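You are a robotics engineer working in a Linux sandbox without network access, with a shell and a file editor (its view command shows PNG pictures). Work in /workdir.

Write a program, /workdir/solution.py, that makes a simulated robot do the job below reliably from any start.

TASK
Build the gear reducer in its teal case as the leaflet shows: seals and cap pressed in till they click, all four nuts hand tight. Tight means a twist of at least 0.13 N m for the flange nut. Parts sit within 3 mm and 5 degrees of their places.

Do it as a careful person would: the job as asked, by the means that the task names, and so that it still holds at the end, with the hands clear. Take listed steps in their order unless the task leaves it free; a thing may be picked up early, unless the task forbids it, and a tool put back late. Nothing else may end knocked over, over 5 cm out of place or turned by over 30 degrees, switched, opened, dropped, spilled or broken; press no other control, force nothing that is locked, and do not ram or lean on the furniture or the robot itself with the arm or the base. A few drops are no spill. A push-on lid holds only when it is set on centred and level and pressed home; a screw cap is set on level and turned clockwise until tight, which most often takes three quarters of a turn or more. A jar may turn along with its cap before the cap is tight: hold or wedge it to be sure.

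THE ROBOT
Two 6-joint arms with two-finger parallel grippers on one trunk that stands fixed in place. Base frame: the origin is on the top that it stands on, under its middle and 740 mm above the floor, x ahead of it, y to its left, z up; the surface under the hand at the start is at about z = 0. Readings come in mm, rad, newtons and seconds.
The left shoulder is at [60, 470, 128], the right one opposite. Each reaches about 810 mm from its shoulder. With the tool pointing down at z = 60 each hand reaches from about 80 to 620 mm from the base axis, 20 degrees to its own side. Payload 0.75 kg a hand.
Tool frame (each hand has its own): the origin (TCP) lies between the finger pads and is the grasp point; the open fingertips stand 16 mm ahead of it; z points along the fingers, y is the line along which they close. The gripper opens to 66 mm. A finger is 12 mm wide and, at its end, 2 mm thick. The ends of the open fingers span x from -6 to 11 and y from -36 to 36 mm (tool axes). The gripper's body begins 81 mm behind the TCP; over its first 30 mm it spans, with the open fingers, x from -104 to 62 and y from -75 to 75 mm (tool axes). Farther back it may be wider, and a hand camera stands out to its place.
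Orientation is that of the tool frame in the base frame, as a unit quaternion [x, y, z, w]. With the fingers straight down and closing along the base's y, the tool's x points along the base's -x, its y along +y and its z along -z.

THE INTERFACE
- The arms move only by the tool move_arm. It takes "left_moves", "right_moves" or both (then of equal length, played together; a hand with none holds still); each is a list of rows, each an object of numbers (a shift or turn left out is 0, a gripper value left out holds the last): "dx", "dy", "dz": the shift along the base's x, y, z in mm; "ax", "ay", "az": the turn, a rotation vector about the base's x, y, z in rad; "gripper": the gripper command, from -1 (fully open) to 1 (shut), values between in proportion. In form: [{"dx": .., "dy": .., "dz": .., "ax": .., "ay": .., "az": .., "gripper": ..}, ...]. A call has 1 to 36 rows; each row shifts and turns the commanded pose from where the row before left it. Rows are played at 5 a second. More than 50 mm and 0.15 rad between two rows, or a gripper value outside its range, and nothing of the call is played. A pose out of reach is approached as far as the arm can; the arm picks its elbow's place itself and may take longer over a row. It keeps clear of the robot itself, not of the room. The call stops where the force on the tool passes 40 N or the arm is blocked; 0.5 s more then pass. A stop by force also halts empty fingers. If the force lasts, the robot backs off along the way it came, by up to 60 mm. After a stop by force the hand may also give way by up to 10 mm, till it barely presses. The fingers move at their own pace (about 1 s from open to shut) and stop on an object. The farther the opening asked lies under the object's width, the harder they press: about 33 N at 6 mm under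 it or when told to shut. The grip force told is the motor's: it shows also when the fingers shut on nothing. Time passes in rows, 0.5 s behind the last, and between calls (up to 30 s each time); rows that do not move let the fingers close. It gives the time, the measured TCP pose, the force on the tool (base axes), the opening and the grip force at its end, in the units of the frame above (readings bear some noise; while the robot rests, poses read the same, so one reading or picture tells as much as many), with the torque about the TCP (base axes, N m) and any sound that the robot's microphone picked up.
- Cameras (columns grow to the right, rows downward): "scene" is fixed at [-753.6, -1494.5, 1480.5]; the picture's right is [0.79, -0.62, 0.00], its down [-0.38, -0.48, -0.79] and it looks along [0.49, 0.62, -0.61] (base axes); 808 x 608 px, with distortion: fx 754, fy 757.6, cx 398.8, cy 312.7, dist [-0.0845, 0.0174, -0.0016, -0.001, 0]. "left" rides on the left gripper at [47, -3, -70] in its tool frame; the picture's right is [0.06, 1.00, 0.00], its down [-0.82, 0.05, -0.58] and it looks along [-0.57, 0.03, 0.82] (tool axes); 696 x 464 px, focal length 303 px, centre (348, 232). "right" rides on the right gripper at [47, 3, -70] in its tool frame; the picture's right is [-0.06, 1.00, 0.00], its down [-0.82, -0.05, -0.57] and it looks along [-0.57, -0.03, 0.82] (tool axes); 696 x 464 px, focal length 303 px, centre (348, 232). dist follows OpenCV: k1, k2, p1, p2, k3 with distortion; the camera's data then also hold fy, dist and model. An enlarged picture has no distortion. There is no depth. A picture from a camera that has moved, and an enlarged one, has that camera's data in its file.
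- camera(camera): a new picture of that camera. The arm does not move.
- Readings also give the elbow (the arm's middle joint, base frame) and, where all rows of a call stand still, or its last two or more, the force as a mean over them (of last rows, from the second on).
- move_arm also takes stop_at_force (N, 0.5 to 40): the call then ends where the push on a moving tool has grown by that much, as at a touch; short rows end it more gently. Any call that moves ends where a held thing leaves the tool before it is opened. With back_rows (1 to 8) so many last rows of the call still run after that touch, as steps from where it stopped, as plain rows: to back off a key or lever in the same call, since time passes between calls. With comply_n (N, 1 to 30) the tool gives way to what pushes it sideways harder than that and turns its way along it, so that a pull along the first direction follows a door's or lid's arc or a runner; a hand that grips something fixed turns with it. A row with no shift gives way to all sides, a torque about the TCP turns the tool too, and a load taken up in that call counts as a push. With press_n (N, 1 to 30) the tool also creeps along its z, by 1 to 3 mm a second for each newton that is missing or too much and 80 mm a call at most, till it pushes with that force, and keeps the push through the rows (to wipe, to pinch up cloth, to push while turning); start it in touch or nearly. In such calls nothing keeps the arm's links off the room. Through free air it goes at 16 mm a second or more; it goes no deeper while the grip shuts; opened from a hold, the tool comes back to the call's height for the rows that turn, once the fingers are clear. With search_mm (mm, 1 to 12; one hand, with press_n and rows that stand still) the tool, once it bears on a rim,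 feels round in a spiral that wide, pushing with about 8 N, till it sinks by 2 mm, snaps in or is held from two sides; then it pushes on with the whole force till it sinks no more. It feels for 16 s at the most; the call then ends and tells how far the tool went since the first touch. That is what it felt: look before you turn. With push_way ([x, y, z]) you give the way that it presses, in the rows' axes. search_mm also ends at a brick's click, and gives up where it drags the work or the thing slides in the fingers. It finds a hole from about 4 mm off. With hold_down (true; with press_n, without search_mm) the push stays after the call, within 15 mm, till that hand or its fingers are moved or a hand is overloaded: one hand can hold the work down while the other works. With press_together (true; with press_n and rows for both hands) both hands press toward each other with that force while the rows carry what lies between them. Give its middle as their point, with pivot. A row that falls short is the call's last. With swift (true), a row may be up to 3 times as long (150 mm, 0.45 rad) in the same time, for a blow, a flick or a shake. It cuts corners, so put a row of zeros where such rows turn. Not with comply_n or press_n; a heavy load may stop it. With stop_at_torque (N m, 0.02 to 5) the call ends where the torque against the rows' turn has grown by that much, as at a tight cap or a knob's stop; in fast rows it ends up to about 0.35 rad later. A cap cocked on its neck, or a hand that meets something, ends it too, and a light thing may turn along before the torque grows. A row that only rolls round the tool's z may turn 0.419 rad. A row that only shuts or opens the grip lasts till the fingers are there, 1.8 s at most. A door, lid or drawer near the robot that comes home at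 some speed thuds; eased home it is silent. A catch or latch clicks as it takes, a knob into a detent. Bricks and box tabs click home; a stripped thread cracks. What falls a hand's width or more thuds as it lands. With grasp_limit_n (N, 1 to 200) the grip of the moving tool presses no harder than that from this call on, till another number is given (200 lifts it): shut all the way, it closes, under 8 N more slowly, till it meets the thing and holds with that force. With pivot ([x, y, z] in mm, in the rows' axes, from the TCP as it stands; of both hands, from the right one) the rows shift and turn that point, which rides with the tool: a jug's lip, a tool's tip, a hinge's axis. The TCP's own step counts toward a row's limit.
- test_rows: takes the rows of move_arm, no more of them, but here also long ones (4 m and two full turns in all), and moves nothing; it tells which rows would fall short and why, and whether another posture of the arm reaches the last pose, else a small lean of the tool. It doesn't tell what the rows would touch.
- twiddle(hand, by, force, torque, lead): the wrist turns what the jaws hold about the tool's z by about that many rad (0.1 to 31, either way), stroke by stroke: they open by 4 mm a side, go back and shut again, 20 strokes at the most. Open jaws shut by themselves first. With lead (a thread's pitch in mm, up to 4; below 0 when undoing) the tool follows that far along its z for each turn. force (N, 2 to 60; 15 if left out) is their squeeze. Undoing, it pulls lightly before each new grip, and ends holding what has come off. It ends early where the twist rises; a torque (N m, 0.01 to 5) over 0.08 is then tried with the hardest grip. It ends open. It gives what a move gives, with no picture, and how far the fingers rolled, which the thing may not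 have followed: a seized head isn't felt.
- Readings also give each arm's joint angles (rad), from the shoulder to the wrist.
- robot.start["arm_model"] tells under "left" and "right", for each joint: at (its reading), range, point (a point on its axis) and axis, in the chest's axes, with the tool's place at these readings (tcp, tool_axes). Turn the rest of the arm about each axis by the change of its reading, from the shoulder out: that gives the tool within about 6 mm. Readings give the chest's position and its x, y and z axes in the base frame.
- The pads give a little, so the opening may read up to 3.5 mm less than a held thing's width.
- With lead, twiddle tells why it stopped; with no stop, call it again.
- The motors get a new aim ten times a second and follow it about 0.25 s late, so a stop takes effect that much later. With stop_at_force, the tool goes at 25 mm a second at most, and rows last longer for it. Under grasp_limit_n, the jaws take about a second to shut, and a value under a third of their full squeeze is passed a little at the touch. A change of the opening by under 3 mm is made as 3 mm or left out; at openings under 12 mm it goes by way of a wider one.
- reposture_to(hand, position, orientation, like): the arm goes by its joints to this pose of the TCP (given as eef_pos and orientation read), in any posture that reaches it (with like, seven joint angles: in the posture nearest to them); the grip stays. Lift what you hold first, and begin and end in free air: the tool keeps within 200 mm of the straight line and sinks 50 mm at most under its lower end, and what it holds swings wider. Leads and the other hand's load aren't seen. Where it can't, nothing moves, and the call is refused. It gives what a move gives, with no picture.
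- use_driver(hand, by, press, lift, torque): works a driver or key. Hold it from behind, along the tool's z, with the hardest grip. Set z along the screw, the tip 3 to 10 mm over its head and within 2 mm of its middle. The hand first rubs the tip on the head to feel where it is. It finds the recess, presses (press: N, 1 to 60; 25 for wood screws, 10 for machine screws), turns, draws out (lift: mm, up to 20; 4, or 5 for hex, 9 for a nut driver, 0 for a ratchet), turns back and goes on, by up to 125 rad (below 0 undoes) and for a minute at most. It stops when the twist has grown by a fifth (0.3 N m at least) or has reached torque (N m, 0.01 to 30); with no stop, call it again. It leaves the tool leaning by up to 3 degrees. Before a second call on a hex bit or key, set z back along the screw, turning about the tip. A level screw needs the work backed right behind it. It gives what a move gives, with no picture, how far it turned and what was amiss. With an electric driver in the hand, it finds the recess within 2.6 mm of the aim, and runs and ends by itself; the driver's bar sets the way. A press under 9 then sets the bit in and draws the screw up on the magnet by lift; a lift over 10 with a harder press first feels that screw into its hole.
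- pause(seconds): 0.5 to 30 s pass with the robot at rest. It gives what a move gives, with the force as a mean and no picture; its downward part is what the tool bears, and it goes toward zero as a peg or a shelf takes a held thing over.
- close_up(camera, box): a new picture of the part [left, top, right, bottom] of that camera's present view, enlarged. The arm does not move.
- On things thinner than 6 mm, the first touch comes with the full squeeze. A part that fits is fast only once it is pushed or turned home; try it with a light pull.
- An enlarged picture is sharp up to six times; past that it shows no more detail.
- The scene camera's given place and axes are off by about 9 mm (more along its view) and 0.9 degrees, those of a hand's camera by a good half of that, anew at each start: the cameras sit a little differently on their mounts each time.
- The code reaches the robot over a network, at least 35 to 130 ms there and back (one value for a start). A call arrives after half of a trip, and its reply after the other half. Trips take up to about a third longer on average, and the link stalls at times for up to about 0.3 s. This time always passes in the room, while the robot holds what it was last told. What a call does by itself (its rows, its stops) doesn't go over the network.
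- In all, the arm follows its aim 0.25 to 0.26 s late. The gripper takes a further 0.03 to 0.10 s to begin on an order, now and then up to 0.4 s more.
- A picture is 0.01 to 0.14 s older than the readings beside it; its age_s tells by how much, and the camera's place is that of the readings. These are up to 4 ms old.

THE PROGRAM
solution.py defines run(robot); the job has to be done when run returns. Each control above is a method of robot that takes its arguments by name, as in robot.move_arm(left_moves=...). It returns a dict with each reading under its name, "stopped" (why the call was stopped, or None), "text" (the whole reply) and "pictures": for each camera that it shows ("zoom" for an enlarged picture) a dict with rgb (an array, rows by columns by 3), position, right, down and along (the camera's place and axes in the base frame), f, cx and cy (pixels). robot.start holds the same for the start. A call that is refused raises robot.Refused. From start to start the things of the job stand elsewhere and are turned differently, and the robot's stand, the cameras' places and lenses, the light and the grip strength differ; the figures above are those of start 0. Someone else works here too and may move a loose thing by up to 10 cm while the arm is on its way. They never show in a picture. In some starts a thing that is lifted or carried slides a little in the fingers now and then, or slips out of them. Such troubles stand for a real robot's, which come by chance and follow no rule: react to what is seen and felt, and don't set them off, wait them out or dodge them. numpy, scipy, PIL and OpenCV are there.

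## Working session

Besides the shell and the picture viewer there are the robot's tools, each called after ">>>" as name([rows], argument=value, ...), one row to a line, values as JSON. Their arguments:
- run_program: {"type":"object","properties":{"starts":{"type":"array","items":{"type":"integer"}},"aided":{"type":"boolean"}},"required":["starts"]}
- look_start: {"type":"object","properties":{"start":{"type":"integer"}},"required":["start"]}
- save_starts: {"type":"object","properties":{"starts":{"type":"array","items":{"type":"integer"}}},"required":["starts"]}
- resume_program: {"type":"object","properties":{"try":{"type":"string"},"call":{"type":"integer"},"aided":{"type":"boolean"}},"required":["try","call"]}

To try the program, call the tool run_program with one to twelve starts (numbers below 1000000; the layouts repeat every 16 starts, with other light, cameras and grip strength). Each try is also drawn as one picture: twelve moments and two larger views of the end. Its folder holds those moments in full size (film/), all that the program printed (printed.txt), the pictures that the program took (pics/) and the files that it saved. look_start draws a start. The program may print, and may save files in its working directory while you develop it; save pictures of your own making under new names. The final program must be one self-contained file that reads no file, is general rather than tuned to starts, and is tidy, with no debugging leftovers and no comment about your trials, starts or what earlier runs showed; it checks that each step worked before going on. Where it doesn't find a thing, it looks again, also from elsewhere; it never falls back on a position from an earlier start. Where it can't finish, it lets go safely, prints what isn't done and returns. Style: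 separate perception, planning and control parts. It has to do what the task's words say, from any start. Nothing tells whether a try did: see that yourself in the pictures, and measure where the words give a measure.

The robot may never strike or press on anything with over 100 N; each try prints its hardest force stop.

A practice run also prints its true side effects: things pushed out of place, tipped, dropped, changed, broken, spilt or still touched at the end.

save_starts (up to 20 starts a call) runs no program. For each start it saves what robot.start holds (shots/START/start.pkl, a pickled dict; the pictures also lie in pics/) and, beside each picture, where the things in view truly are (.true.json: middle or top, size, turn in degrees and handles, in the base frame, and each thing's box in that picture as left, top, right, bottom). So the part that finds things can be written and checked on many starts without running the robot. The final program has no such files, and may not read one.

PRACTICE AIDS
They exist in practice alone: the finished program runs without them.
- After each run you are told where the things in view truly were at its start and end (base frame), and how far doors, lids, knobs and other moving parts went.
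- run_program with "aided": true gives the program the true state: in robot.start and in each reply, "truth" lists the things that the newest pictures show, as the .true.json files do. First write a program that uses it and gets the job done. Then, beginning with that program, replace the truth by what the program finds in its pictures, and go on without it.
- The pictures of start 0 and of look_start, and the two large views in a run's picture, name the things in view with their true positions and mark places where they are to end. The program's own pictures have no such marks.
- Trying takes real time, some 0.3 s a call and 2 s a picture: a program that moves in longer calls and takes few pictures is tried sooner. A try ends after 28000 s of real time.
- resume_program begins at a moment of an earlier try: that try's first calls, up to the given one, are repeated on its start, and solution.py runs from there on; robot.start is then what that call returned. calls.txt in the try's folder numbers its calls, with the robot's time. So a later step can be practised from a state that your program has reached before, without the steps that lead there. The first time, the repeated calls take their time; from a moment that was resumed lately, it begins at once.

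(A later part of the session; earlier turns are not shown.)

```bash
cd /workdir; cat src/k_hand.py src/l_cell.py
```

```text
# ======================================================================================
# CONTROL: the arms
# ======================================================================================

ROW_KEYS = ("dx", "dy", "dz", "ax", "ay", "az")
WIDEST = 66.0
FINGERTIPS = np.array([PAD, 0, TIP])
# How widely each joint's resting place scatters from move to move.
SCATTER = np.array([1.7, 1.5, 4.0, 1.9, 3.5, 2.4]) / 1000
# Joint steps too small to be worth starting: the other joints make up for them.
STICKING = np.array([0.4, 13.0, 1.0, 1.0, 0.8, 1.5]) / 1000


class Trouble(Exception):
    """Something did not work as it should, and may be tried again."""


class Missing(Trouble):
    """A part is not where it was thought to be."""


class Slipped(Trouble):
    """A part has left the fingers."""


class Hopeless(Exception):
    """The job cannot be finished."""


def joint_play(arm, q):
    """Half the play that friction leaves between each joint and its command."""
    span = length((arm.tool(q)[:3, 3] - arm.shoulder)[:2])
    return np.array([2.6, 2 + 0.03 * span, 6.5, 3.2, 2.5, 2.4]) / 1000


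class Link:
    """The robot with its newest readings and a count of the clicks that it has heard."""

    def __init__(self, robot):
        self.robot, self.readings, self.clicks = robot, robot.start, 0

    def move(self, **arguments):
        """Plays one call. Gives why it was stopped or refused, or None."""
        try:
            self.readings = self.robot.move_arm(**arguments)
        except self.robot.Refused as refusal:
            return f"refused: {refusal}"
        sounds = " ".join(line for line in self.readings["text"].splitlines() if line.startswith("heard"))
        self.clicks += "snap" in sounds or "click" in sounds
        return self.readings["stopped"]

    def picture(self, camera, box=None):
        reply = self.robot.camera(camera=camera) if box is None else self.robot.close_up(camera=camera, box=box)
        return reply["pictures"][camera if box is None else "zoom"]


class Hand:
    """An arm with its gripper and camera. Its goals are true poses of the tool."""

    def __init__(self, link, side, calibration):
        self.link, self.side, self.calibration = link, side, calibration
        self.arm = calibration.arms[side]
        self.lose_course()
        self.unloaded = 0.0         # the highest upward force read in free air hereabouts
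        self.camera = View(link.readings["pictures"][side], side, self.read, self.opening)

    def _reading(self, name):
        return self.link.readings[f"{self.side}_{name}"]

    @property
    def read(self):
        return pose(self._reading("eef_pos"), Rotation.from_quat(self._reading("orientation")).as_matrix())

    @property
    def tool(self):
        return self.calibration.tool(self.side, self.read)

    @property
    def opening(self):
        return self._reading("gripper_width")

    @property
    def force(self):
        return np.array(self._reading("wrist_force"))

    @property
    def torque(self):
        return np.array(self._reading("torque"))

    @property
    def squeeze(self):
        return self._reading("gripper_force")

    # ---- pictures

    def _view(self, picture):
        return self.calibration.place(View(picture, self.side, self.read, self.opening))

    def look(self, points=None):
        """A picture, enlarged to hold these points if any are given."""
        if points is None:
            return self._view(self.link.picture(self.side))
        camera, size = self.camera, np.array(self.camera.rgb.shape[1::-1])
        camera.pose = self.tool @ self.calibration.mount(camera)
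        pixels = np.clip(camera.project(points), 0, size)
        half = size / 2 * np.clip((np.ptp(pixels, axis=0) / size).max(), 1 / 6, 1)
        middle = np.clip((pixels.min(0) + pixels.max(0)) / 2, half, size - half)
        return self._view(self.link.picture(self.side, [int(edge) for edge in np.r_[middle - half, middle + half]]))

    def look_wide(self):
        """All that lies under and ahead of the hand, enlarged twice."""
        height, width = self.camera.rgb.shape[:2]
        return self._view(side_by_side(*(self.link.picture(self.side, [left, 0, left + width // 2, height // 2])
                                         for left in (0, width // 2))))

    # ---- where the joints rest, their scatter apart

    def lose_course(self):
        self.course, self.doubt = self.arm.solve(self.read), np.full(6, 0.02 ** 2)
        self.bearing = np.zeros(6)      # the way that each joint last moved
        self.sag = np.zeros(6)          # how far each joint's command lies beyond it, play apart

    def correct_course(self):
        """A Kalman step with the readings of a hand that touches nothing."""
        surprise = self.arm.solve(self.read) - self.course
        doubt = np.maximum(self.doubt, surprise ** 2 - 4 * SCATTER ** 2)
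        gain = doubt / (doubt + SCATTER ** 2)
        self.course, self.sag, self.doubt = self.course + gain * surprise, self.sag - gain * surprise, doubt * (1 - gain)

    @property
    def aim(self):
        """Where the tool would rest if it touched nothing."""
        return self.calibration.tool(self.side, self.arm.tool(self.course))

    # ---- motions

    def _joint_path(self, goals, pace, point):
        """Joint angles, row by row, along straight legs. A wide turn follows the joints' own way."""
        path, start = [], self.arm.tool(self.course)
        for goal in goals:
            end = self.calibration.reading_for(self.side, goal)
            q_start, q_end = self.arm.solve(start), self.arm.solve(end)
            step, roll = difference(end, start), abs(q_end - q_start)[5]
            count = int(np.ceil(max(length(step[:3]) / pace, max(length(step[3:]), roll) / 0.135, 1e-6)))
            for share in np.arange(1, count + 1) / count:
                tool = nudged(start, share * step)
                if max(length(step[3:]), roll) > 0.6:
                    tool[:3, :3] = self.arm.tool(q_start + share * (q_end - q_start))[:3, :3]
                path.append(self.arm.solve(within_reach(self.arm, tool, 5, point)))
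            start = end
        return path

    def _rows(self, path, point):
        """Rows that lead the joints along a path, taking up their play where they turn back."""
        now, bearing, moving = self.course, self.bearing, np.zeros(6, bool)
        rows, command = [], self.arm.tool(now + self.sag + bearing * joint_play(self.arm, now))
        for q in path:
            going = np.ones(6, bool)
            for joint in (1, 2, 3, 0, 4, 5):
                step = q[joint] - now[joint]
                going[joint] = abs(step) > STICKING[joint] or moving[joint] and step * bearing[joint] > 0
                if not going[joint]:
                    q = self.arm.with_joints_held(q, now, ~going, point)
            bearing = np.where(going, np.sign(q - now), bearing)
            now, moving, last = q, moving | going, command
            command = self.arm.tool(now + self.sag + bearing * joint_play(self.arm, now))
            step = difference(command, last)
            count = int(np.ceil(max(length(step[:3]) / 49.5, length(step[3:]) / 0.148, 1e-6)))
            rows += [dict(zip(ROW_KEYS, map(float, step / count))) for _ in range(count)]
        self.doubt = self.doubt + (0.025 * length(now - self.course)) ** 2 + (0.25 * SCATTER) ** 2
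        self.doubt += (0.15 * (bearing - self.bearing) * joint_play(self.arm, now)) ** 2
        self.course, self.bearing = now, bearing
        return rows

    def play(self, rows, **options):
        """Plays rows. Gives why they were stopped, or None."""
        for first in range(0, len(rows), 36):
            stopped = self.link.move(**{f"{self.side}_moves": rows[first:first + 36]}, **options)
            if stopped:
                self.lose_course()
                if "left the tool" in stopped:
                    raise Slipped(f"the {self.side} hand has lost its part")
                return stopped
        return None

    def move(self, *goals, point=FINGERTIPS, pace=45.0, opening=None, touch=False, **options):
        """Moves through the goals. 'point' rides on the tool and is kept on its course most exactly."""
        rows = self._rows(self._joint_path(goals, pace, point), point) + [{"dz": 0.0}] * 2
        if opening is not None:
            rows[0]["gripper"] = self._grip_value(opening)
        stopped = self.play(rows, **options)
        if not (stopped or touch):
            self.correct_course()
            self.unloaded = max(self.unloaded, self.force[2])
        return stopped

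    def travel(self, goal, level, pace=45.0, **options):
        """Goes up to a level, across and down to the goal. An arm that falls behind goes on more slowly."""
        for slower in (1.0, 0.5, 0.25):
            ends = [within_reach(self.arm, raised(end, level - end[2, 3])) for end in (self.aim, goal) if end[2, 3] < level - 5]
            stopped = self.move(*ends, goal, pace=slower * pace, **options)
            if not stopped:
                self.unloaded = self.force[2]
                return
            if "blocked" not in stopped or "outside" in stopped:
                break
        raise Trouble(f"the {self.side} arm was stopped on its way")

    def rise(self, height):
        """Goes straight up, gently at first."""
        aim = self.aim
        self.move(raised(aim, min(12.0, height)), raised(aim, height), pace=12)

    def settle(self, goal, point=FINGERTIPS, sideways=1.0, upward=1.5, tries=3):
        """Moves in free air until a point that rides on the tool is where the goal puts it."""
        for _ in range(tries):
            miss = carry(goal, point) - carry(self.tool, point)
            if length(miss[:2]) < sideways and abs(miss[2]) < upward:
                return
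            self.move(goal, point=point, pace=12)

    def above(self, goal, point=FINGERTIPS):
        return (carry(self.tool, point) - carry(goal, point))[2]

    @property
    def push(self):
        """How hard the tool bears on something below it."""
        return self.force[2] - self.unloaded

    def lower(self, goal, point=FINGERTIPS, pace=4.0, push=5.0):
        """Goes down to a goal, aiming deeper while the joints stay behind, unless it takes more than this push.

        Gives by how much it last aimed deeper.
        """
        deeper = 0.0
        for _ in range(5):
            self.move(raised(goal, -deeper), point=point, pace=pace, touch=True)
            if self.above(goal, point) < 1.2 or self.push > push:
                break
            deeper += np.clip(self.above(goal, point), 1.5, 6)
        return deeper

    def descend(self, goal):
        """Lowers the fingers to where they may touch something. Tells whether they got there."""
        deeper = self.lower(goal, pace=6)
        if self.above(goal) < -1.2:
            self.move(raised(goal, -deeper - 0.7 * self.above(goal)), touch=True)
        return self.above(goal) < 2.0

    def bear_down(self, force, clicks):
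        """Pushes down harder and harder, up to a force or until more than so many clicks are heard, and eases off."""
        depth = 0.0
        while self.link.clicks == clicks and self.force[2] < force and depth < 1.8 * force:
            step = float(np.clip(0.7 * (force - self.force[2]), 3, 12))
            if self.play([{"dz": -step / 3}] * 3 + [{"dz": 0.0}] * 2):
                return
            depth += step
            note("   bear", depth, self.force, self.tool[:3, 3])
        if depth:
            self.play([{"dz": depth / 4}] * 4)

    @staticmethod
    def _grip_value(opening):
        return float(np.clip(1 - 2 * opening / WIDEST, -1, 1))

    def grip(self, opening):
        """Sets the fingers and waits for them."""
        self.play([{"gripper": self._grip_value(opening)}])
        return self.opening

# ======================================================================================
# CONTROL: looking round and calibrating
# ======================================================================================

CLEAR_LEVEL = 165.0
# Where each hand stops to look at the bench, and how far it leans forward there.
SWEEPS = {"left": [(380, 140, 0.15), (250, 130, -0.03), (110, 150, -0.1), (250, 340, -0.08), (440, 340, 0.0)],
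          "right": [(390, -130, 0.15), (250, -120, -0.03), (110, -140, -0.1), (150, -340, -0.1), (280, -400, -0.05),
                    (380, -290, 0.0), (440, -420, 0.0), (540, -330, 0.15)]}


class Cell:
    """The two hands and what is known of their surroundings."""

    def __init__(self, robot):
        self.link = Link(robot)
        chest = np.array(robot.start["chest position"])
        self.arms = {side: Kinematics(robot.start["arm_model"][side], chest) for side in SIDES}
        self.calibration = Calibration(self.arms)
        self.hands = {side: Hand(self.link, side, self.calibration) for side in SIDES}
        self.active = self.hands["left"]

    @property
    def case(self):
        return self.calibration.case()

    def park(self, hand):
        """Takes a hand to its own side, out of the other one's way."""
        goal = pose([330, hand.arm.shoulder[1] * 0.88, 260], tool_axes(0))
        if length(difference(goal, hand.tool)[:3]) > 30:
            hand.travel(goal, CLEAR_LEVEL + 30)

    def take(self, side):
        """Gives one hand the bench."""
        self.park(self.hands["left" if side == "right" else "right"])
        self.active = self.hands[side]
        return self.active

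    def view_of(self, target, swing):
        """Brings a hand to where its camera looks down on a point."""
        stands = {side: viewpoint(hand, target, max(175.0, 240 - target[2]), swing) for side, hand in self.hands.items()}
        hand = self.take(max(stands, key=lambda side: lean_of(stands[side]) + 0.2 * (side == self.active.side)))
        hand.travel(stands[hand.side], CLEAR_LEVEL - 15)
        hand.grip(WIDEST)
        return hand

    def calibrate_fingers(self, hand):
        for index, opening in enumerate((WIDEST, 48, 32)):
            hand.grip(opening)
            view = hand.look(carry(hand.tool, [[20, -48, TIP], [-30, 48, 0]]))
            fit = fit_fingers(view, 0 if index else 14)
            if fit.share < 0.5 or not self.calibration.learn_fingers(view, fit):
                raise Hopeless(f"the {hand.side} camera does not show its fingers as expected")

    def sweep(self, hand, variant=0):
        """Pictures of one half of the bench from high up. Each variant looks from other places."""
        views = []
        for x, y, lean in SWEEPS[hand.side]:
            stand = pose([x, y, 290], tool_axes(0, lean))
            if variant:
                other = pose(stand[:3, 3] + 40 * radial(2.4 * variant), tool_axes(0.3 * (-1) ** variant, lean))
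                stand = other if reachable(hand.arm, other) else stand
            hand.travel(within_reach(hand.arm, stand), CLEAR_LEVEL, opening=WIDEST)
            views.append(hand.look_wide())
        return views

    def sweep_again(self, variant):
        """New pictures of the whole bench."""
        sides = sorted(SIDES, key=lambda side: side != self.active.side)
        return [view for side in sides for view in self.sweep(self.take(side), variant)]

    def calibrate_arm(self, hand, spins):
        """Looks at the empty case in several postures and learns the arm's errors from it."""
        learned = 0
        postures = [(250, 0, 0), (235, -0.9, 0.1), (250, -0.4, 0.45), (235, 0.9, 0.1), (300, 0.4, -0.15), (225, 0, 0.2)]
        for distance, swing, lean in postures:
            hand.travel(viewpoint(hand, carry(self.case, [0, -12, 40]), distance, swing, lean), CLEAR_LEVEL - 25)
            view = hand.look()
            if learned:
                start = best_shifts(view, empty_case, self.case, 8, 2)[0]
                fit = fit_shape(view, empty_case, start, spread(10, 3), [4, 3, 2, 1.5, 1, 1])
            else:
                fit = search_case(view, self.case, spins, 60 if len(spins) > 1 else 36)
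                if len(spins) > 1 and fit.share > 0.42:
                    self.calibration.rough_case = pose(self.case[:3, 3], turn(heading(fit.pose[:3, 0]) * Z))
            learned += fit.share > 0.42 and self.calibration.learn_case(view, fit)
            note("case", hand.side, round(fit.share, 2), learned)
        if learned < 3:
            raise Hopeless(f"the {hand.side} camera does not find the case")

    def look_round(self):
        """Calibrates both arms and gives pictures of the whole bench."""
        views = []
        for side in SIDES:
            hand = self.take(side)
            views += self.sweep(hand)
            self.calibrate_fingers(hand)
        rough = spot_case([self.calibration.place(view) for view in views])
        if rough is None:
            raise Hopeless("the case is not in sight")
        self.calibration.rough_case = pose(rough)
        for side, spins in (("right", np.arange(0, 2 * np.pi, rad(15))), ("left", [0.0])):
            hand = self.take(side)
            hand.grip(WIDEST)
            self.calibrate_arm(hand, spins)
        return [self.calibration.place(view) for view in views]
```

```bash
cd /workdir; cat src/m_skills.py
```

```text
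# ======================================================================================
# CONTROL: carrying parts
# ======================================================================================

# Where a part is tried, one after the other, when it does not enter its seat.
PECKS = np.vstack([np.zeros((3, 3)), (0.5 + 0.1 * np.arange(15))[:, None] * radial(2.4 * np.arange(15))])
# By how much the opening that is asked exceeds the gasket's width, pinch after pinch. Any less may buckle it.
LIGHT_PINCHES = (0.3,) * 15 + (0.2,) * 10 + (0.1,) * 15


def around(points, margin):
    return np.vstack([points + margin * way for way in (X, -X, Y, -Y)])


def case_offset(view, bench):
    """The small motion that takes the case to where it appears from the arm's present posture."""
    fit = measure_assembly(view, bench)
    note("case seen", round(fit.share, 2), fit.matched, deg(difference(fit.pose, bench.case.pose)))
    return fit.pose @ inverse(bench.case.pose) if fit.share > 0.35 and fit.matched > 60 else np.eye(4)


class Carrier:
    """A hand that takes one part to a seat."""

    def __init__(self, cell, bench, hold):
        self.bench, self.hold = bench, hold
        self.item, self.part, self.seat, self.grip = hold.item, hold.item.part, hold.seat, hold.grip
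        self.hand = cell.take(hold.side)
        self.grasp, self.spin = hold.grasp, hold.set_down - hold.taken
        self.in_hand, self.holding = inverse(self.grasp), False
        self.target, self.offset, self.aside = None, np.eye(4), np.zeros(3)

    @property
    def pose(self):
        return self.hand.tool @ self.in_hand

    @property
    def pads(self):
        """The point of the part that lies between the fingertips."""
        return carry(self.grasp, FINGERTIPS)

    # ---- picking up

    @property
    def at_part(self):
        return self.item.pose @ self.grasp

    def _over(self, height):
        """The tool's pose with its fingertips so far from touching the part."""
        return raised(self.at_part, (self.part.height - self.grip.low if self.item.upright else 18) + height)

    def _sight(self, reach):
        view = self.hand.look(around(self.item.hull, reach + 4))
        if self.bench.on_case(self.item):
            fit = measure_on_case(view, self.part, self.bench.uncovered(self.item), self.item.pose, 0)
        else:
            fit = measure_on_table(view, self.item, reach)
        note("sight", self.part.name, round(fit.share, 2), deg(difference(fit.pose, self.item.pose)))
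        if fit.share < self.part.plain:
            raise Missing(f"the {self.part.name} is not where it was")
        if self.part in (PINION, LAYSHAFT):
            teeth_turned = heading((inverse(self.item.pose) @ fit.pose)[:3, 0])
            self.grasp, self.spin = pose(axes=turn(-teeth_turned * Z)) @ self.grasp, self.spin + teeth_turned
        self.item.pose = fit.pose

    def approach(self):
        """Goes over the part and measures it. Tells whether it stands as the plan took it to."""
        self.hand.travel(within_reach(self.hand.arm, self._over(35)), CLEAR_LEVEL, opening=WIDEST)
        self.hand.grip(WIDEST)
        planned = self.at_part
        self._sight(9)
        change = difference(self.at_part, planned)
        return length(change[:3]) < 8 and length(change[3:]) < rad(6)

    def _straddle(self):
        """Brings the open fingers round the part."""
        hand, grip = self.hand, self.grip
        for _ in range(4):
            hand.move(self._over(14), pace=20)
            hand.grip(WIDEST)
            self._sight(3)
            hand.move(self._over(5), pace=10, opening=grip.width + 2 * grip.room)
            hand.settle(self._over(5), sideways=1.5, upward=2.5)
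            if hand.descend(self.at_part):
                return
            note("STALLED", deg(difference(hand.tool, self.at_part)))
        raise Missing(f"the fingers do not get round the {self.part.name}")

    def _pinch_lightly(self):
        """The fingers never stop quite where they are told, so they close anew until they just hold."""
        for margin in LIGHT_PINCHES:
            self.hand.grip(self.grip.width + 6.5)
            self.hand.grip(self.grip.width + margin)
            note("pinch", margin, self.hand.opening, self.hand.squeeze)
            if self.hand.squeeze > 1.1 and self.hand.opening < self.grip.width + 0.3:
                return
        raise Slipped("the gasket is not between the fingers")

    def pick(self):
        hand = self.hand
        self._straddle()
        note("at grasp", deg(difference(hand.tool, self.at_part)))
        if self.part is GASKET:
            self._pinch_lightly()
        else:
            hand.grip(0)
        note("gripped", hand.opening, self.grip.width)
        self.in_hand = inverse(hand.tool) @ self.item.pose
        self.in_hand[1, 3] += (carry(inverse(self.grasp), self.pads) - carry(self.in_hand, self.pads))[1]
        self.holding = True
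        self.check_grip()
        hand.rise(max(30.0, self.seat.pose[2, 3] + self.seat.entry + 15 - self.item.place[2]) if self.bench.on_case(self.item) else 30.0)

    @property
    def has_part(self):
        return self.holding and -5 < self.hand.opening - self.grip.width < 3

    def check_grip(self):
        if not self.has_part:
            raise Slipped(f"the {self.part.name} is not between the fingers")

    def measure(self):
        """Measures the part in the fingers."""
        self.check_grip()
        view = self.hand.look(around(carry(self.pose, self.part.hull), 7))
        fit = measure_in_hand(view, self.part, self.pose, self.part is GASKET or self.hold.slant[1] != 0)
        note("in hand", round(fit.share, 2), fit.matched, deg(difference(inverse(view.tool) @ fit.pose, self.in_hand)), deg(difference(inverse(view.tool) @ fit.pose, inverse(self.grasp))))
        if fit.share > 0.35:
            self.in_hand = inverse(view.tool) @ fit.pose
        elif self.part is GASKET:
            raise Slipped("the gasket is not between the fingers")

    # ---- setting down

    def _measure_case(self):
        if self.bench.on_case(Item(self.part, self.target)):
            view = self.hand.look()
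            if self.part is not GASKET:
                view.hide(carry(self.pose, self.part.hull))
            self.offset = case_offset(view, self.bench)

    def _goal(self, height):
        return shifted(self.offset @ self.target, height * Z + self.aside) @ inverse(self.in_hand)

    @property
    def release(self):
        """The height at which the fingers have to let go. It is greater if they hold the part lower than planned."""
        lower = (self.pads - carry(inverse(self.in_hand), FINGERTIPS))[2]
        return self.seat.release + (max(0.0, lower) if self.seat.release > 0 else 0.0)

    def _lower(self, height, pace, push):
        """Lowers the part to a height. Tells whether it got there without more than this push."""
        self.hand.lower(self._goal(height), self.in_hand[:3, 3], pace, push)
        note("   low %.1f" % height, self.aside[:2], deg(difference(self.pose, self.offset @ self.target)), self.hand.force, round(self.hand.push, 1))
        return self.height < height + 2 and self.hand.push < push

    def _go(self, height, **options):
        """Moves the part to a height above its seat."""
        self.hand.move(self._goal(height), point=self.in_hand[:3, 3], **options)
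        note("   go %.1f" % height, self.aside[:2], deg(difference(self.pose, self.offset @ self.target)), self.hand.force)

    @property
    def height(self):
        return (self.pose - self.offset @ self.target)[2, 3]

    @property
    def off_centre(self):
        """How far sideways the part's worst point is from where it is to go."""
        ends = self.part.hull[self.part.hull[:, 2] < 1] if self.seat.keyed else np.zeros((1, 3))
        return np.linalg.norm((carry(self.pose, ends) - carry(self.offset @ self.target, ends))[:, :2], axis=1).max()

    def bring(self, target, entry):
        """Carries the part to just above the height at which it meets its seat."""
        hand = self.hand
        self.target, self.offset, self.aside = target, np.eye(4), np.zeros(3)
        self.measure()
        hang = max((tool[2, 3] - carry(tool @ self.in_hand, self.part.hull)[:, 2].min() for tool in (hand.tool, self._goal(0))))
        hand.travel(within_reach(hand.arm, self._goal(entry + 60)), CLEAR_LEVEL - TIP + hang,
                    pace=20 if self.part.radius > 30 else 35)
        for height, pace in ((entry + 16, 12), (entry + 9, 8)):
            self.measure()
            self._measure_case()
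            self._go(height, pace=pace)

    def _slide_in(self, start):
        """Lowers the part from a height, lightly at each rim, until it is in or catches. Tells whether it is in."""
        for rim in (rim for rim in self.seat.rims if rim < start):
            if self.height > rim + 6.5:
                self._lower(rim + 4, pace=5, push=12)
            if not self._lower(max(rim - 3.5, self.release), pace=2.5, push=5) and self.height > rim - 4.5:
                break
        else:
            if self.height > self.release + 1.2:
                self._lower(self.release, pace=4, push=9)
        return self.height < self.release + np.clip(self.seat.rims[-1] - 1.6 - self.release, 1.5, 3.5)

    def _feel_in(self):
        """Slides the part in. Where it catches, it is lifted a little and tried at another place and turn."""
        seat, target = self.seat, self.target
        start, turns = seat.entry + 4, 0
        for attempt, self.aside in enumerate(PECKS):
            self.target = spun(target, seat.twists[turns % len(seat.twists)])
            if attempt or self.height > start + 2:
                self._go(start, pace=5, touch=start < seat.entry)
            if attempt:
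                self.measure()
            if attempt % 6 == 5:
                self._measure_case()
            if self._slide_in(start):
                note("ENTERED", attempt)
                return
            caught = min((rim for rim in seat.rims if rim > self.height - 3), default=seat.entry)
            start = 4 + (seat.entry if caught > seat.entry - 10 else caught)
            turns += caught < seat.rims[-1] + 10
        raise Trouble(f"the {self.part.name} does not enter its place")

    def _centre(self, height):
        """Sets the part at a height again and again until it stands well centred there."""
        for attempt in range(14):
            self._go(height + 6, pace=5)
            self._go(height, pace=3, touch=True)
            self.measure()
            note("centre", attempt, self.off_centre, self.height)
            if self.off_centre < 0.8 + 0.05 * attempt and self.height < height + 2.5:
                return
        raise Trouble(f"the {self.part.name} does not come to stand over its place")

    def insert(self):
        seat = self.seat
        self.bring(spun(seat.pose, self.spin), seat.entry)
        if seat.by_eye:
            self._centre(seat.release)
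        elif seat.rims:
            self._feel_in()
        else:
            self._lower(seat.release, pace=3, push=5)

    def let_go(self):
        """Opens as far as there is room and lifts the fingers clear. The part is then taken to be at its target."""
        hand, grip = self.hand, self.grip
        clearance = self.bench.clearance([self.item])
        fitting = (gap for gap in np.arange(grip.ease, 2, -1) if clearance(carry(hand.tool, hand_points(grip.width + 2 * gap))) > 1)
        opening = grip.width + 2 * next(fitting, 2.0)
        for _ in range(4):
            if hand.grip(opening) > grip.width + 1.5:
                break
            note("WEDGED", hand.opening)
            hand.rise(3)
        self.holding, self.item.pose = False, self.target
        self.withdraw()

    def withdraw(self):
        self.hand.rise(max(30.0, self.item.hull[:, 2].max() + 30 - self.hand.aim[2, 3],
                           self.bench.on_case(self.item) * (STUD_TOP + 25 - self.hand.aim[2, 3])))

    def leave(self):
        """Goes up and away after the part has been lost."""
        self.holding = False
        self.hand.grip(self.grip.width + 6)
        self.hand.rise(max(20.0, CLEAR_LEVEL - self.hand.aim[2, 3]))

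    def put_back(self):
        """Lifts the part out of wherever it is and sets it down where it came from."""
        self.hand.rise(max(10.0, STUD_TOP + 25 - self.pose[2, 3]))
        self.bring(self.item.pose, 0)
        self._lower(0, pace=3, push=5)
        self.let_go()


# ======================================================================================
# CONTROL: checking, pressing and tightening
# ======================================================================================


def inspect(cell, bench, item, highest):
    """Where a part that should be at its place in the case truly is, or None if it is not seen there from any side."""
    for swing in (0.0, 0.9, -0.9):
        hand = cell.view_of(carry(item.pose, item.part.height * Z), swing)
        offset = case_offset(hand.look(), bench)
        view = hand.look(around(item.hull, 12))
        fit = measure_on_case(view, item.part, bench.uncovered(item), offset @ item.pose, highest)
        note("INSPECT", item.part.name, round(fit.share, 2), fit.matched, deg(difference(fit.pose, offset @ item.pose)))
        note(tell(item.part))
        if fit.share > item.part.plain:
            return inverse(offset) @ fit.pose
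    return None


def press(cell, bench, item, spans, force, avoid=None):
    """Presses on a part with both fingertips. Gives the pose in which it did."""
    plan = plan_press(bench, cell.arms, item, spans, avoid)
    if plan is None:
        raise Trouble(f"no hand gets at the {item.part.name} to press it")
    side, goal, span = plan
    hand, clicks = cell.take(side), cell.link.clicks
    hand.travel(within_reach(hand.arm, raised(goal, 60)), CLEAR_LEVEL, opening=WIDEST)
    goal = case_offset(hand.look(), bench) @ goal
    hand.move(raised(goal, 26), pace=15, opening=span)
    hand.move(raised(goal, 18), pace=8)
    hand.move(raised(goal, -2), pace=4, touch=True)
    note("touched", side, span, deg(difference(hand.tool, goal)), hand.force)
    hand.bear_down(force, clicks)
    hand.move(raised(goal, 25), raised(goal, 60), pace=12)
    return goal


def find_key(cell, shaft):
    """Looks round the hollow shaft for its key, and turns the shaft's frame to it."""
    hand = cell.take("right")
    inward = heading(hand.arm.shoulder - shaft.place)

    def look_from(direction):
        facing = inward + np.clip(wrap(direction - inward), -2.7, 2.7) + np.pi
        stand = within_reach(hand.arm, pose(shaft.place + (shaft.part.height + 35) * Z, tool_axes(facing)))
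        hand.travel(stand, stand[2, 3], opening=WIDEST)
        score, frame = measure_key(hand.look(around(carry(shaft.pose, [10 * Z, 75 * Z]), 22)), shaft.pose)
        note("key", round(score, 3), round(np.degrees(heading(frame[:3, 0])) + 90, 1))
        return score, frame

    for swing in rad([0, 80, 150, 40, -40, -80, -150, -115, 115]):
        score, frame = look_from(inward + swing)
        if score > 0.14:
            score, frame = look_from(heading(frame[:3, 0]))
            if score > 0.15:
                shaft.pose = frame
                return
    raise Trouble("the hollow shaft's key is not seen")


class Fastener:
    """A hand that runs a nut down its stud, stroke by stroke, and tightens it."""
    PITCH, FLAT, OPEN = 1.5, np.pi / 3, 30.0
    TIGHT = 0.25

    def __init__(self, cell, bench, nut, travel):
        self.grip, self.height = replace(NUT.grips[0], low=5.5), travel
        plan = plan_strokes(cell.arms, nut.place + travel * Z)
        if plan is None:
            raise Hopeless("no hand can turn a nut on one of the studs")
        side, self.lean, self.half = plan
        self.hand, self.foot = cell.take(side), nut.place
        self.outward = heading(self.foot - self.hand.arm.shoulder)
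        self.flats = heading(nut.pose[:3, 0]) + self.grip.facings[0]
        self.hand.travel(within_reach(self.hand.arm, raised(self._at(self.outward), 55)), CLEAR_LEVEL, opening=WIDEST)
        self.foot = carry(case_offset(self.hand.look(), bench), self.foot)
        self.idle = 0.0             # the twist read while the nut turns freely
        self.turned = 0.0
        note("strokes", side, np.degrees([self.lean, self.half]))

    @property
    def facing(self):
        return self.outward + wrap(heading(self.hand.tool[:3, 1]) - np.pi / 2 - self.outward)

    def _at(self, facing, lower=0.0):
        return pose(self.foot + (self.height - lower) * Z) @ grasp_pose(self.grip, facing, self.lean)

    def _arc(self, start, end, lower=0.0):
        count = int(abs(end - start) / 0.13) + 1
        return [self._at(start + (end - start) * share, lower * share) for share in np.arange(1, count + 1) / count]

    def _stroke_start(self):
        """The facing farthest anticlockwise at which the pads lie on two flats."""
        return self.flats + self.FLAT * np.floor((self.outward + self.half + 0.2 - self.flats) / self.FLAT)

    def _take_hold(self):
        """Swings the open fingers back round the nut and closes them on its flats."""
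        hand = self.hand
        start, lower = self._stroke_start(), 0.0
        hand.move(*self._arc(self.facing, start))
        for _ in range(5):
            hand.settle(self._at(start, lower), sideways=1.5, tries=5)
            width = hand.grip(0)
            if 14 < width < 19.3:
                return start
            note("nut width", width, hand.above(self._at(start)))
            hand.grip(self.OPEN)
            lower += -1.5 if width > 19 else 2.5
            hand.move(self._at(start, lower - 3), self._at(start, lower), pace=4)
        raise Trouble("the fingers find no nut on the stud")

    def _twist(self):
        """Turns the gripped nut on in small steps. Tells whether it stands a tight nut's twist."""
        start = self.facing
        for angle in start - 0.04 * np.arange(1, 12):
            self.hand.move(self._at(angle), touch=True)
            note("   twist", round(start - angle, 2), round(start - self.facing, 3), self.hand.torque, self.idle, self.hand.opening)
            if self.hand.torque[2] - self.idle > self.TIGHT:
                self.hand.move(self._at(self.facing), touch=True)
                return True
        return False

    def _stroke(self, start):
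        """Turns the gripped nut on. Tells whether it has stopped and stands a tight nut's twist."""
        end = self.outward - self.half
        lower = self.PITCH * (start - end) / (2 * np.pi) + (2.0 if self.turned < 4 else 0)
        if self.hand.move(*self._arc(start, end, lower), touch=True, stop_at_torque=self.TIGHT):
            return self._twist()
        self.idle = self.hand.torque[2]
        return False

    def run(self):
        """Turns the nut until it is tight, and tries that once more with a new grip. Tells whether it got so."""
        hand, tight = self.hand, 0
        hand.move(raised(self._at(self._stroke_start()), 16), pace=20, opening=self.OPEN)
        hand.move(self._at(self._stroke_start()), pace=6)
        try:
            while tight < 2 and self.turned < 55:
                start = self._take_hold()
                try:
                    tight = tight + 1 if (self._twist() if tight else self._stroke(start)) else 0
                except Slipped:
                    tight = 0
                self.flats, swept = self.facing, max(0.3, start - self.facing)
                self.height = max(0.0, self.height - self.PITCH * swept / (2 * np.pi))
                self.turned += swept
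                note("turned %.1f" % self.turned, hand.tool[:3, 3] - self.foot, round(self.height, 1), hand.opening, hand.force, hand.torque, tight)
                hand.grip(self.OPEN)
            return tight == 2
        finally:
            hand.grip(self.OPEN)
            hand.rise(45)
```

```bash
cd /workdir; cat src/n_job.py; cat dev/devtools.py; cat dev/t_insp.py
```

```text
# ======================================================================================
# CONTROL: the leaflet's steps
# ======================================================================================

ATTEMPTS = 8
MESHING = tuple(np.array([0, 0.5, 0.25, -0.25]) * 2 * np.pi / PINION.fold)
KEYING = tuple(rad([0, 0, 3, -3, 6, -6]))
NUT_TRAVEL = 9.0                # how far a nut's thread takes it down


@dataclass
class Step:
    """A part and its seat, which is given in the case's frame."""
    name: str
    part: Part
    seat: Seat
    spans: tuple = ()           # the openings at which the fingertips can press on it
    clicks: bool = False

    @property
    def forces(self):
        """How hard the part may be pressed, go after go. A nut gets as many goes."""
        return (35, 35, 35) if self.clicks else (14, 20, 28) if self.spans or self.part is NUT else ()

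    def has_entered(self, miss):
        """Whether a part that is so far off its place can be pressed or screwed home from there."""
        if self.part is NUT:
            return length(miss[:2]) < 2.2 and miss[2] < self.seat.entry - 3
        return length(miss[:2]) < 4

    def is_home(self, miss):
        if self.part is GASKET:
            return length(miss[:2]) < 2 and miss[2] < 25
        height = 5.5 if self.clicks else 2.4 if self.spans or self.part is NUT else 3.0 if self.part is COVER else 5.5
        return length(miss[:2]) < 2 and miss[2] < height and length(miss[3:5]) < rad(4.2)


def at(y, z, x=0.0):
    return pose([x, y, z])


STEPS = [
    Step("large bearing in the case", LARGE_BEARING, Seat(at(OUTPUT, 17), (6.9,), 3), (36,)),
    Step("layshaft's bearing in the case", SMALL_BEARING, Seat(at(LAY, 17), (6.9,), 3), (24, 16)),
    Step("pinion's bearing in the case", SMALL_BEARING, Seat(at(INPUT, 17), (6.9,), 3), (24, 16)),
    Step("hollow shaft", HOLLOW_SHAFT, Seat(at(OUTPUT, 18), (11,))),
    Step("wheel", WHEEL, Seat(at(OUTPUT, 32), (74, 19), keyed=True, hosts=(HOLLOW_SHAFT,), twists=KEYING)),
    Step("sleeve", SLEEVE, Seat(at(OUTPUT, 58), (48,), 2)),
    Step("layshaft", LAYSHAFT, Seat(at(LAY, 18), (13, 10), twists=MESHING)),
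    Step("input pinion", PINION, Seat(at(INPUT, 18), (16, 10), twists=MESHING)),
    Step("gasket", GASKET, Seat(at(0, 67.5), release=37.5, keyed=True, by_eye=True)),
    Step("cover", COVER, Seat(at(0, 69.5), (33.5, 5.5), keyed=True, hosts=(LAYSHAFT, PINION, GASKET))),
    Step("large bearing in the cover", LARGE_BEARING, Seat(at(OUTPUT, 75.5), (30.5,), 12.7, hosts=(COVER,)), (36,)),
    Step("layshaft's bearing in the cover", SMALL_BEARING, Seat(at(LAY, 75.5), (17,), 13.5, hosts=(COVER,)), (22,)),
    Step("pinion's bearing in the cover", SMALL_BEARING, Seat(at(INPUT, 75.5), (46.5,), 13.5, hosts=(COVER,)), (22,)),
    Step("small seal", SMALL_SEAL, Seat(at(INPUT, 86.5), (35.5,), 3, hosts=(COVER,)), (24,), clicks=True),
    Step("cap", CAP, Seat(at(LAY, 86.5), release=3.5, hosts=(COVER,), by_eye=True), (16,), clicks=True),
    Step("large seal", LARGE_SEAL, Seat(at(OUTPUT, 87.5), (18.5,), 2, hosts=(COVER,)), (35,), clicks=True),
    *(Step(f"nut {number}", NUT, Seat(at(y, 84.8, x), (18.2,), NUT_TRAVEL, hosts=(COVER,)))
      for number, (x, y) in enumerate(STUDS, 1)),
]


class Job:
    """Works through the steps, checks each one and mends what went wrong."""

    def __init__(self, robot):
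        self.cell, self.bench = Cell(robot), None
        self.todo, self.surveys = list(STEPS), 0

    def _take_stock(self, views):
        take_stock(views, self.bench, [step.part for step in self.todo], [arm.shoulder for arm in self.cell.arms.values()])
        self.surveys += 1
        note("STOCK", [(item.part.name, item.place.round().tolist(), np.round(getattr(item, "why", 0), 2).tolist()) for item in self.bench.loose])

    def look_round(self):
        views = self.cell.look_round()
        robot = [Item(MAST, pose([-10, 0, 0]))] + [Item(PEDESTAL, pose(arm.shoulder * (1, 1, 0))) for arm in self.cell.arms.values()]
        self.bench = Bench(self.cell.case, robot)
        self._take_stock(views)

    def _search(self, step):
        """Looks at the whole bench anew. If a part for the step is short there and stands on its seat, gives that."""
        self._take_stock(self.cell.sweep_again(self.surveys))
        if sum(item.part is step.part for item in self.bench.loose) < sum(other.part is step.part for other in self.todo):
            item = Item(step.part, self.bench.case.pose @ step.seat.pose)
            if inspect(self.cell, self.bench, item, step.seat.entry) is not None:
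                return item
        return None

    def _seat(self, step):
        """A step's seat in the base frame."""
        frame = self.bench.case.pose @ step.seat.pose
        if step.part is WHEEL:
            shaft = self.bench.fitted_one(HOLLOW_SHAFT)
            find_key(self.cell, shaft)
            frame[:3, :3] = shaft.pose[:3, :3]
        hosts = tuple(item for item in self.bench.fitted if item.part in step.seat.hosts)
        return replace(step.seat, pose=frame, hosts=hosts)

    def _reach_for(self, part, seat):
        """A hand that stands over a part of this kind and has a way to move it."""
        items = [item for item in self.bench.loose if item.part is part]
        items = [item for item in items if self.bench.on_case(item)] or items
        for _ in range(3):
            hold = plan_move(self.bench, self.cell.arms, items, seat)
            if hold is None:
                raise Missing(f"no {part.name} is within reach")
            note("PLAN", part.name, hold.item.place, hold.side, hold.grip.toll, np.degrees([*hold.slant, hold.taken, hold.set_down]), round(hold.merit), hold.seat is seat)
            carrier, items = Carrier(self.cell, self.bench, hold), [hold.item]
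            if carrier.approach():
                break
        return carrier

    def _move_part(self, carrier):
        """Carries out one move. A part that does not go in is put back."""
        carrier.pick()
        try:
            carrier.insert()
        except Slipped:
            raise
        except Trouble:
            carrier.put_back()
            raise
        carrier.let_go()

    def _fetch(self, step):
        """Brings a step's part to its seat, by way of the table if no hand can do it in one move."""
        seat = self._seat(step)
        for _ in range(3):
            carrier = self._reach_for(step.part, seat)
            try:
                self._move_part(carrier)
            except Slipped as slip:
                self.bench.loose.remove(carrier.item)
                lost_at = carrier.pose
                carrier.leave()
                if length((lost_at - seat.pose)[:2, 3]) > 15:
                    raise Missing(str(slip)) from slip
                return Item(step.part, seat.pose.copy())
            if carrier.seat is seat:
                self.bench.loose.remove(carrier.item)
                return carrier.item
        raise Trouble(f"the {step.part.name} does not get to its place")

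    def _secure(self, step, item, clicks):
        """Presses or screws a part home as far as it needs that. Gives whether it is home, and where it was last seen."""
        pressed, tight, seen = None, False, None
        for force in (*step.forces, None):
            if step.clicks and self.cell.link.clicks > clicks:
                return True, seen
            seen = inspect(self.cell, self.bench, item, step.seat.entry)
            if seen is None:
                break
            miss = difference(seen, item.pose)
            if step.is_home(miss) and (tight if step.part is NUT else not step.clicks or force is None):
                return True, seen
            if force is None or not step.has_entered(miss):
                break
            if step.part is NUT:
                item.pose[:3, :3] = turn(heading(seen[:3, 0]) * Z)
                tight = Fastener(self.cell, self.bench, item, float(np.clip(miss[2], 0, NUT_TRAVEL))).run()
            else:
                pressed = press(self.cell, self.bench, item, step.spans, force, pressed)
        return False, seen

    def do(self, step):
        """Goes at a step until its part is seen to be home."""
        bench, clicks = self.bench, self.cell.link.clicks
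        placed, lost = None, False
        for _ in range(ATTEMPTS):
            try:
                if placed is None:
                    placed, lost = self._search(step) if lost else None, False
                    placed = placed or self._fetch(step)
                    bench.fitted.append(placed)
                home, seen = self._secure(step, placed, clicks)
                if home:
                    return
                bench.fitted.remove(placed)
                placed = None
                if seen is None:
                    raise Missing(f"the {step.part.name} is not in its place")
                bench.loose.append(Item(step.part, seen))
            except Trouble as trouble:
                print(f"{step.name}: {trouble}")
                note("TROUBLE", repr(trouble))
                lost |= isinstance(trouble, Missing)
        raise Hopeless(f"the {step.part.name} could not be fitted")

    def build(self):
        if self.bench is None:
            self.look_round()
        while self.todo:
            note(begin(self))
            self.do(self.todo[0])
            del self.todo[0]

    def stand_clear(self):
        for hand in (self.cell.active, *self.cell.hands.values()):
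            try:
                self.cell.park(hand)
            except Trouble as trouble:
                print(trouble)


def run(robot):
    job = Job(robot)
    try:
        job.build()
    except (Trouble, Hopeless) as reason:
        print(f"Stopped: {reason}. Not done: {', '.join(step.name for step in job.todo)}.")
    else:
        print("The gear reducer is built.")
    job.stand_clear()

# ---- development only
import pickle, time, sys, traceback, os
np.set_printoptions(precision=2, suppress=True, linewidth=200)
DEV = dict(pics=0, tag='', cell=None, calls=0, t0=time.time(), T={})
PARTS = {v.name: v for v in list(globals().values()) if isinstance(v, Part)}
NAMES={'small ball bearing':SMALL_BEARING,'large ball bearing':LARGE_BEARING,'small oil seal':SMALL_SEAL,'large oil seal':LARGE_SEAL,'blind cap':CAP,'spacer sleeve':SLEEVE,'hollow output shaft':HOLLOW_SHAFT,'input pinion shaft':PINION,'layshaft gear':LAYSHAFT,'bronze output wheel':WHEEL,'green gasket':GASKET,'gear case cover':COVER,'flange nut':NUT}
def note(*words):
    if words == (None,): return
    cell = DEV['cell']
    with open('notes.txt', 'a') as f:
        print('%4.0f %4.0f c%d p%d' % (time.time() - DEV['t0'], cell.link.readings['clock'] if cell else 0, DEV['calls'], DEV['pics']), *words, file=f)
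def deg(d): return np.r_[d[:3], np.degrees(d[3:])]
def thin(view):
    return dict(jpg=cv2.imencode('.jpg', view.rgb, [1, 97, cv2.IMWRITE_JPEG_SAMPLING_FACTOR, cv2.IMWRITE_JPEG_SAMPLING_FACTOR_444])[1], f=view.f, centre=view.centre, read=view.read, pose=view.pose, side=view.side, tool_read=view.tool_read, tool=view.tool, opening=view.opening)
_look, _init, _fit_shape = Hand._view, Cell.__init__, fit_shape
def look(self, *a, **k):
    view = _look(self, *a, **k); view.number = DEV['pics']
    with open('views.pkl', 'ab') as f:
        pickle.dump(dict(thin(view), wide=view.rgb.shape[1] > 1000, n=DEV['pics'], tag=DEV['tag'], case=self.calibration.case(), state=self.calibration.state, truth=DEV.get('truth')), f)
    return view
def fit_shape(views, shape, *a, **k):
    fit = _fit_shape(views, shape, *a, **k)
    for view in views if isinstance(views, list) else [views]:
        if hasattr(view, 'number'):
            with open('fits.pkl', 'ab') as f:
                pickle.dump((view.number, getattr(shape, 'name', 'case'), fit.matched, fit.share, fit.pose, view.project(seen_outline(view, shape, fit.pose).points).astype(np.float32)), f)
    return fit
_move = Link.move
def call(self, **k):
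    stopped = _move(self, **k); r = self.readings; DEV['calls'] += 1
    with open('replies.txt', 'a') as f:
        print('#%d' % DEV['calls'], {a: (len(b) if 'moves' in a else b) for a, b in k.items()}, '\n', '\n'.join(l for l in r['text'].split('\n') if not l.startswith('truth')), file=f)
    extra = [l for l in r['text'].split('\n') if l.strip() and not l.startswith(('clock', 'left_', 'right_', 'chest', 'left joints', 'right joints', 'truth', 'stops so far', 'stopped in'))]
    if extra or stopped: note('  >>', stopped, ' | '.join(extra)[:400])
    DEV['now'] = r.get('truth')
    return stopped
def picture(self, camera, box=None):
    reply = self.robot.camera(camera=camera) if box is None else self.robot.close_up(camera=camera, box=box)
    DEV['calls'] += 1; DEV['pics'] += 1; DEV['now'] = DEV['truth'] = reply.get('truth')
    for t in DEV['truth'] or []: DEV['T'][(t['name'], tuple(t['centre']))] = t
    return reply["pictures"][camera if box is None else "zoom"]
def init(self, robot):
    _init(self, robot); DEV['cell'] = self
Hand._view, Link.move, Link.picture, Cell.__init__ = look, call, picture, init
def tell(part=None, within=110):
    near = DEV['cell'].case[:3, 3]
    if not DEV.get('now'): return
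    note('TRUTH', '; '.join('%s %s t%s y%s z%s' % (t['name'], (np.array(t['centre'][:2]) - near[:2]).round(), t['tilt'], t['yaw'], t['foot_top_z']) for t in DEV['now'] or [] if (part is None or NAMES.get(t['name']) is part) and length(np.array(t['centre'][:2]) - near[:2]) < within))
class Saver(pickle.Pickler):
    def persistent_id(self, o):
        if isinstance(o, Part): return ('part', o.name)
        if isinstance(o, Link): return ('link',)
        if isinstance(o, Step): return ('step', [s.name for s in STEPS].index(o.name))
        if isinstance(o, Grip): return next(('grip', p.name, i) for p in PARTS.values() for i, g in enumerate([*p.grips, *p.side_grips]) if g is o)
class Loader(pickle.Unpickler):
    def persistent_load(self, k): return self.link if k[0] == 'link' else STEPS[k[1]] if k[0] == 'step' else PARTS[k[1]] if k[0] == 'part' else [*PARTS[k[1]].grips, *PARTS[k[1]].side_grips][k[2]]
    def find_class(self, m, n): return globals()[n] if n in globals() and not m.startswith('numpy') else super().find_class(m, n)
def checkpoint(state, name=''):
    import types; m = types.ModuleType(__name__); m.__dict__.update(globals()); sys.modules[__name__] = m
    with open('ck_%d.pkl' % DEV['calls'], 'wb') as f: Saver(f).dump((state, DEV['cell'], DEV['calls'], DEV['pics'], DEV['cell'].link.readings['clock']))
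    note('CHECKPOINT', name, DEV['calls'])
def restore(robot):
    if robot.start['clock'] < 0.5: return None
    with open(open('/workdir/dev/resume.txt').read().strip(), 'rb') as f:
        loader = Loader(f); loader.link = Link(robot); state, DEV['cell'], DEV['calls'], DEV['pics'], clock = loader.load()
    for h in DEV['cell'].hands.values(): h.__dict__.setdefault('sag', np.zeros(6))
    note('RESUMED', clock, robot.start['clock']); return state
def begin(job):
    DEV['tag'] = job.todo[0].name; checkpoint(job, job.todo[0].name)
    if job.todo[0].name == STOP: raise Hopeless('dev stop')
STOP = None
def run(robot):
    job = restore(robot)
    if job is None: DEV['tag'] = 'round'; job = Job(robot)
    try: job.build()
    except (Trouble, Hopeless) as reason:
        note('GAVE UP', repr(reason)); print('Stopped:', reason, job.todo[0].name)
    except Exception:
        note('CRASH', traceback.format_exc()); print('crash', job.todo[0].name)
    else: note('BUILT'); print('built')
    pickle.dump((job.cell.calibration.state, job.cell.calibration.covariance, job.cell.calibration.rough_case), open('cal.pkl', 'wb'))
    job.stand_clear()
exec(open('/workdir/dev/lib.py').read())
import re
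names=[s.name for s in STEPS]
for d in sys.argv[1:]:
    K={}
    for l in open(f'/workdir/runs/{d}/notes.txt'):
        m=re.search(r' p(\d+) INSPECT ([a-z ]+) ([0-9.]+) \d+ \[(.*)\]',l)
        if m: K[int(m.group(1))]=(float(m.group(3)),np.array(m.group(4).split(),float))
    for v in load_views(d,lambda e:e['n'] in K):
        k=names.index(v.e['tag']); case=v.e['case']
        if STEPS[k].part is NUT: continue
        B=Bench(case,[]); B.fitted=[Item(s.part,case@s.seat.pose) for s in STEPS[:k+1]]; it=B.fitted[-1]; t=time.time()
        f=measure_on_case(v,it.part,B.uncovered(it),it.pose,STEPS[k].seat.entry); new=deg(difference(f.pose,it.pose)); s0,old=K[v.e['n']]
        dz=abs(new-old)
        if dz[:2].max()>1.2 or dz[2]>1.5 or dz[3:5].max()>2 or f.share<s0-.04 or time.time()-t>3: print(d[-2:],v.e['n'],v.e['tag'],s0,round(f.share,2),old[:5].round(1),new[:5].round(1),round(time.time()-t,1))
```

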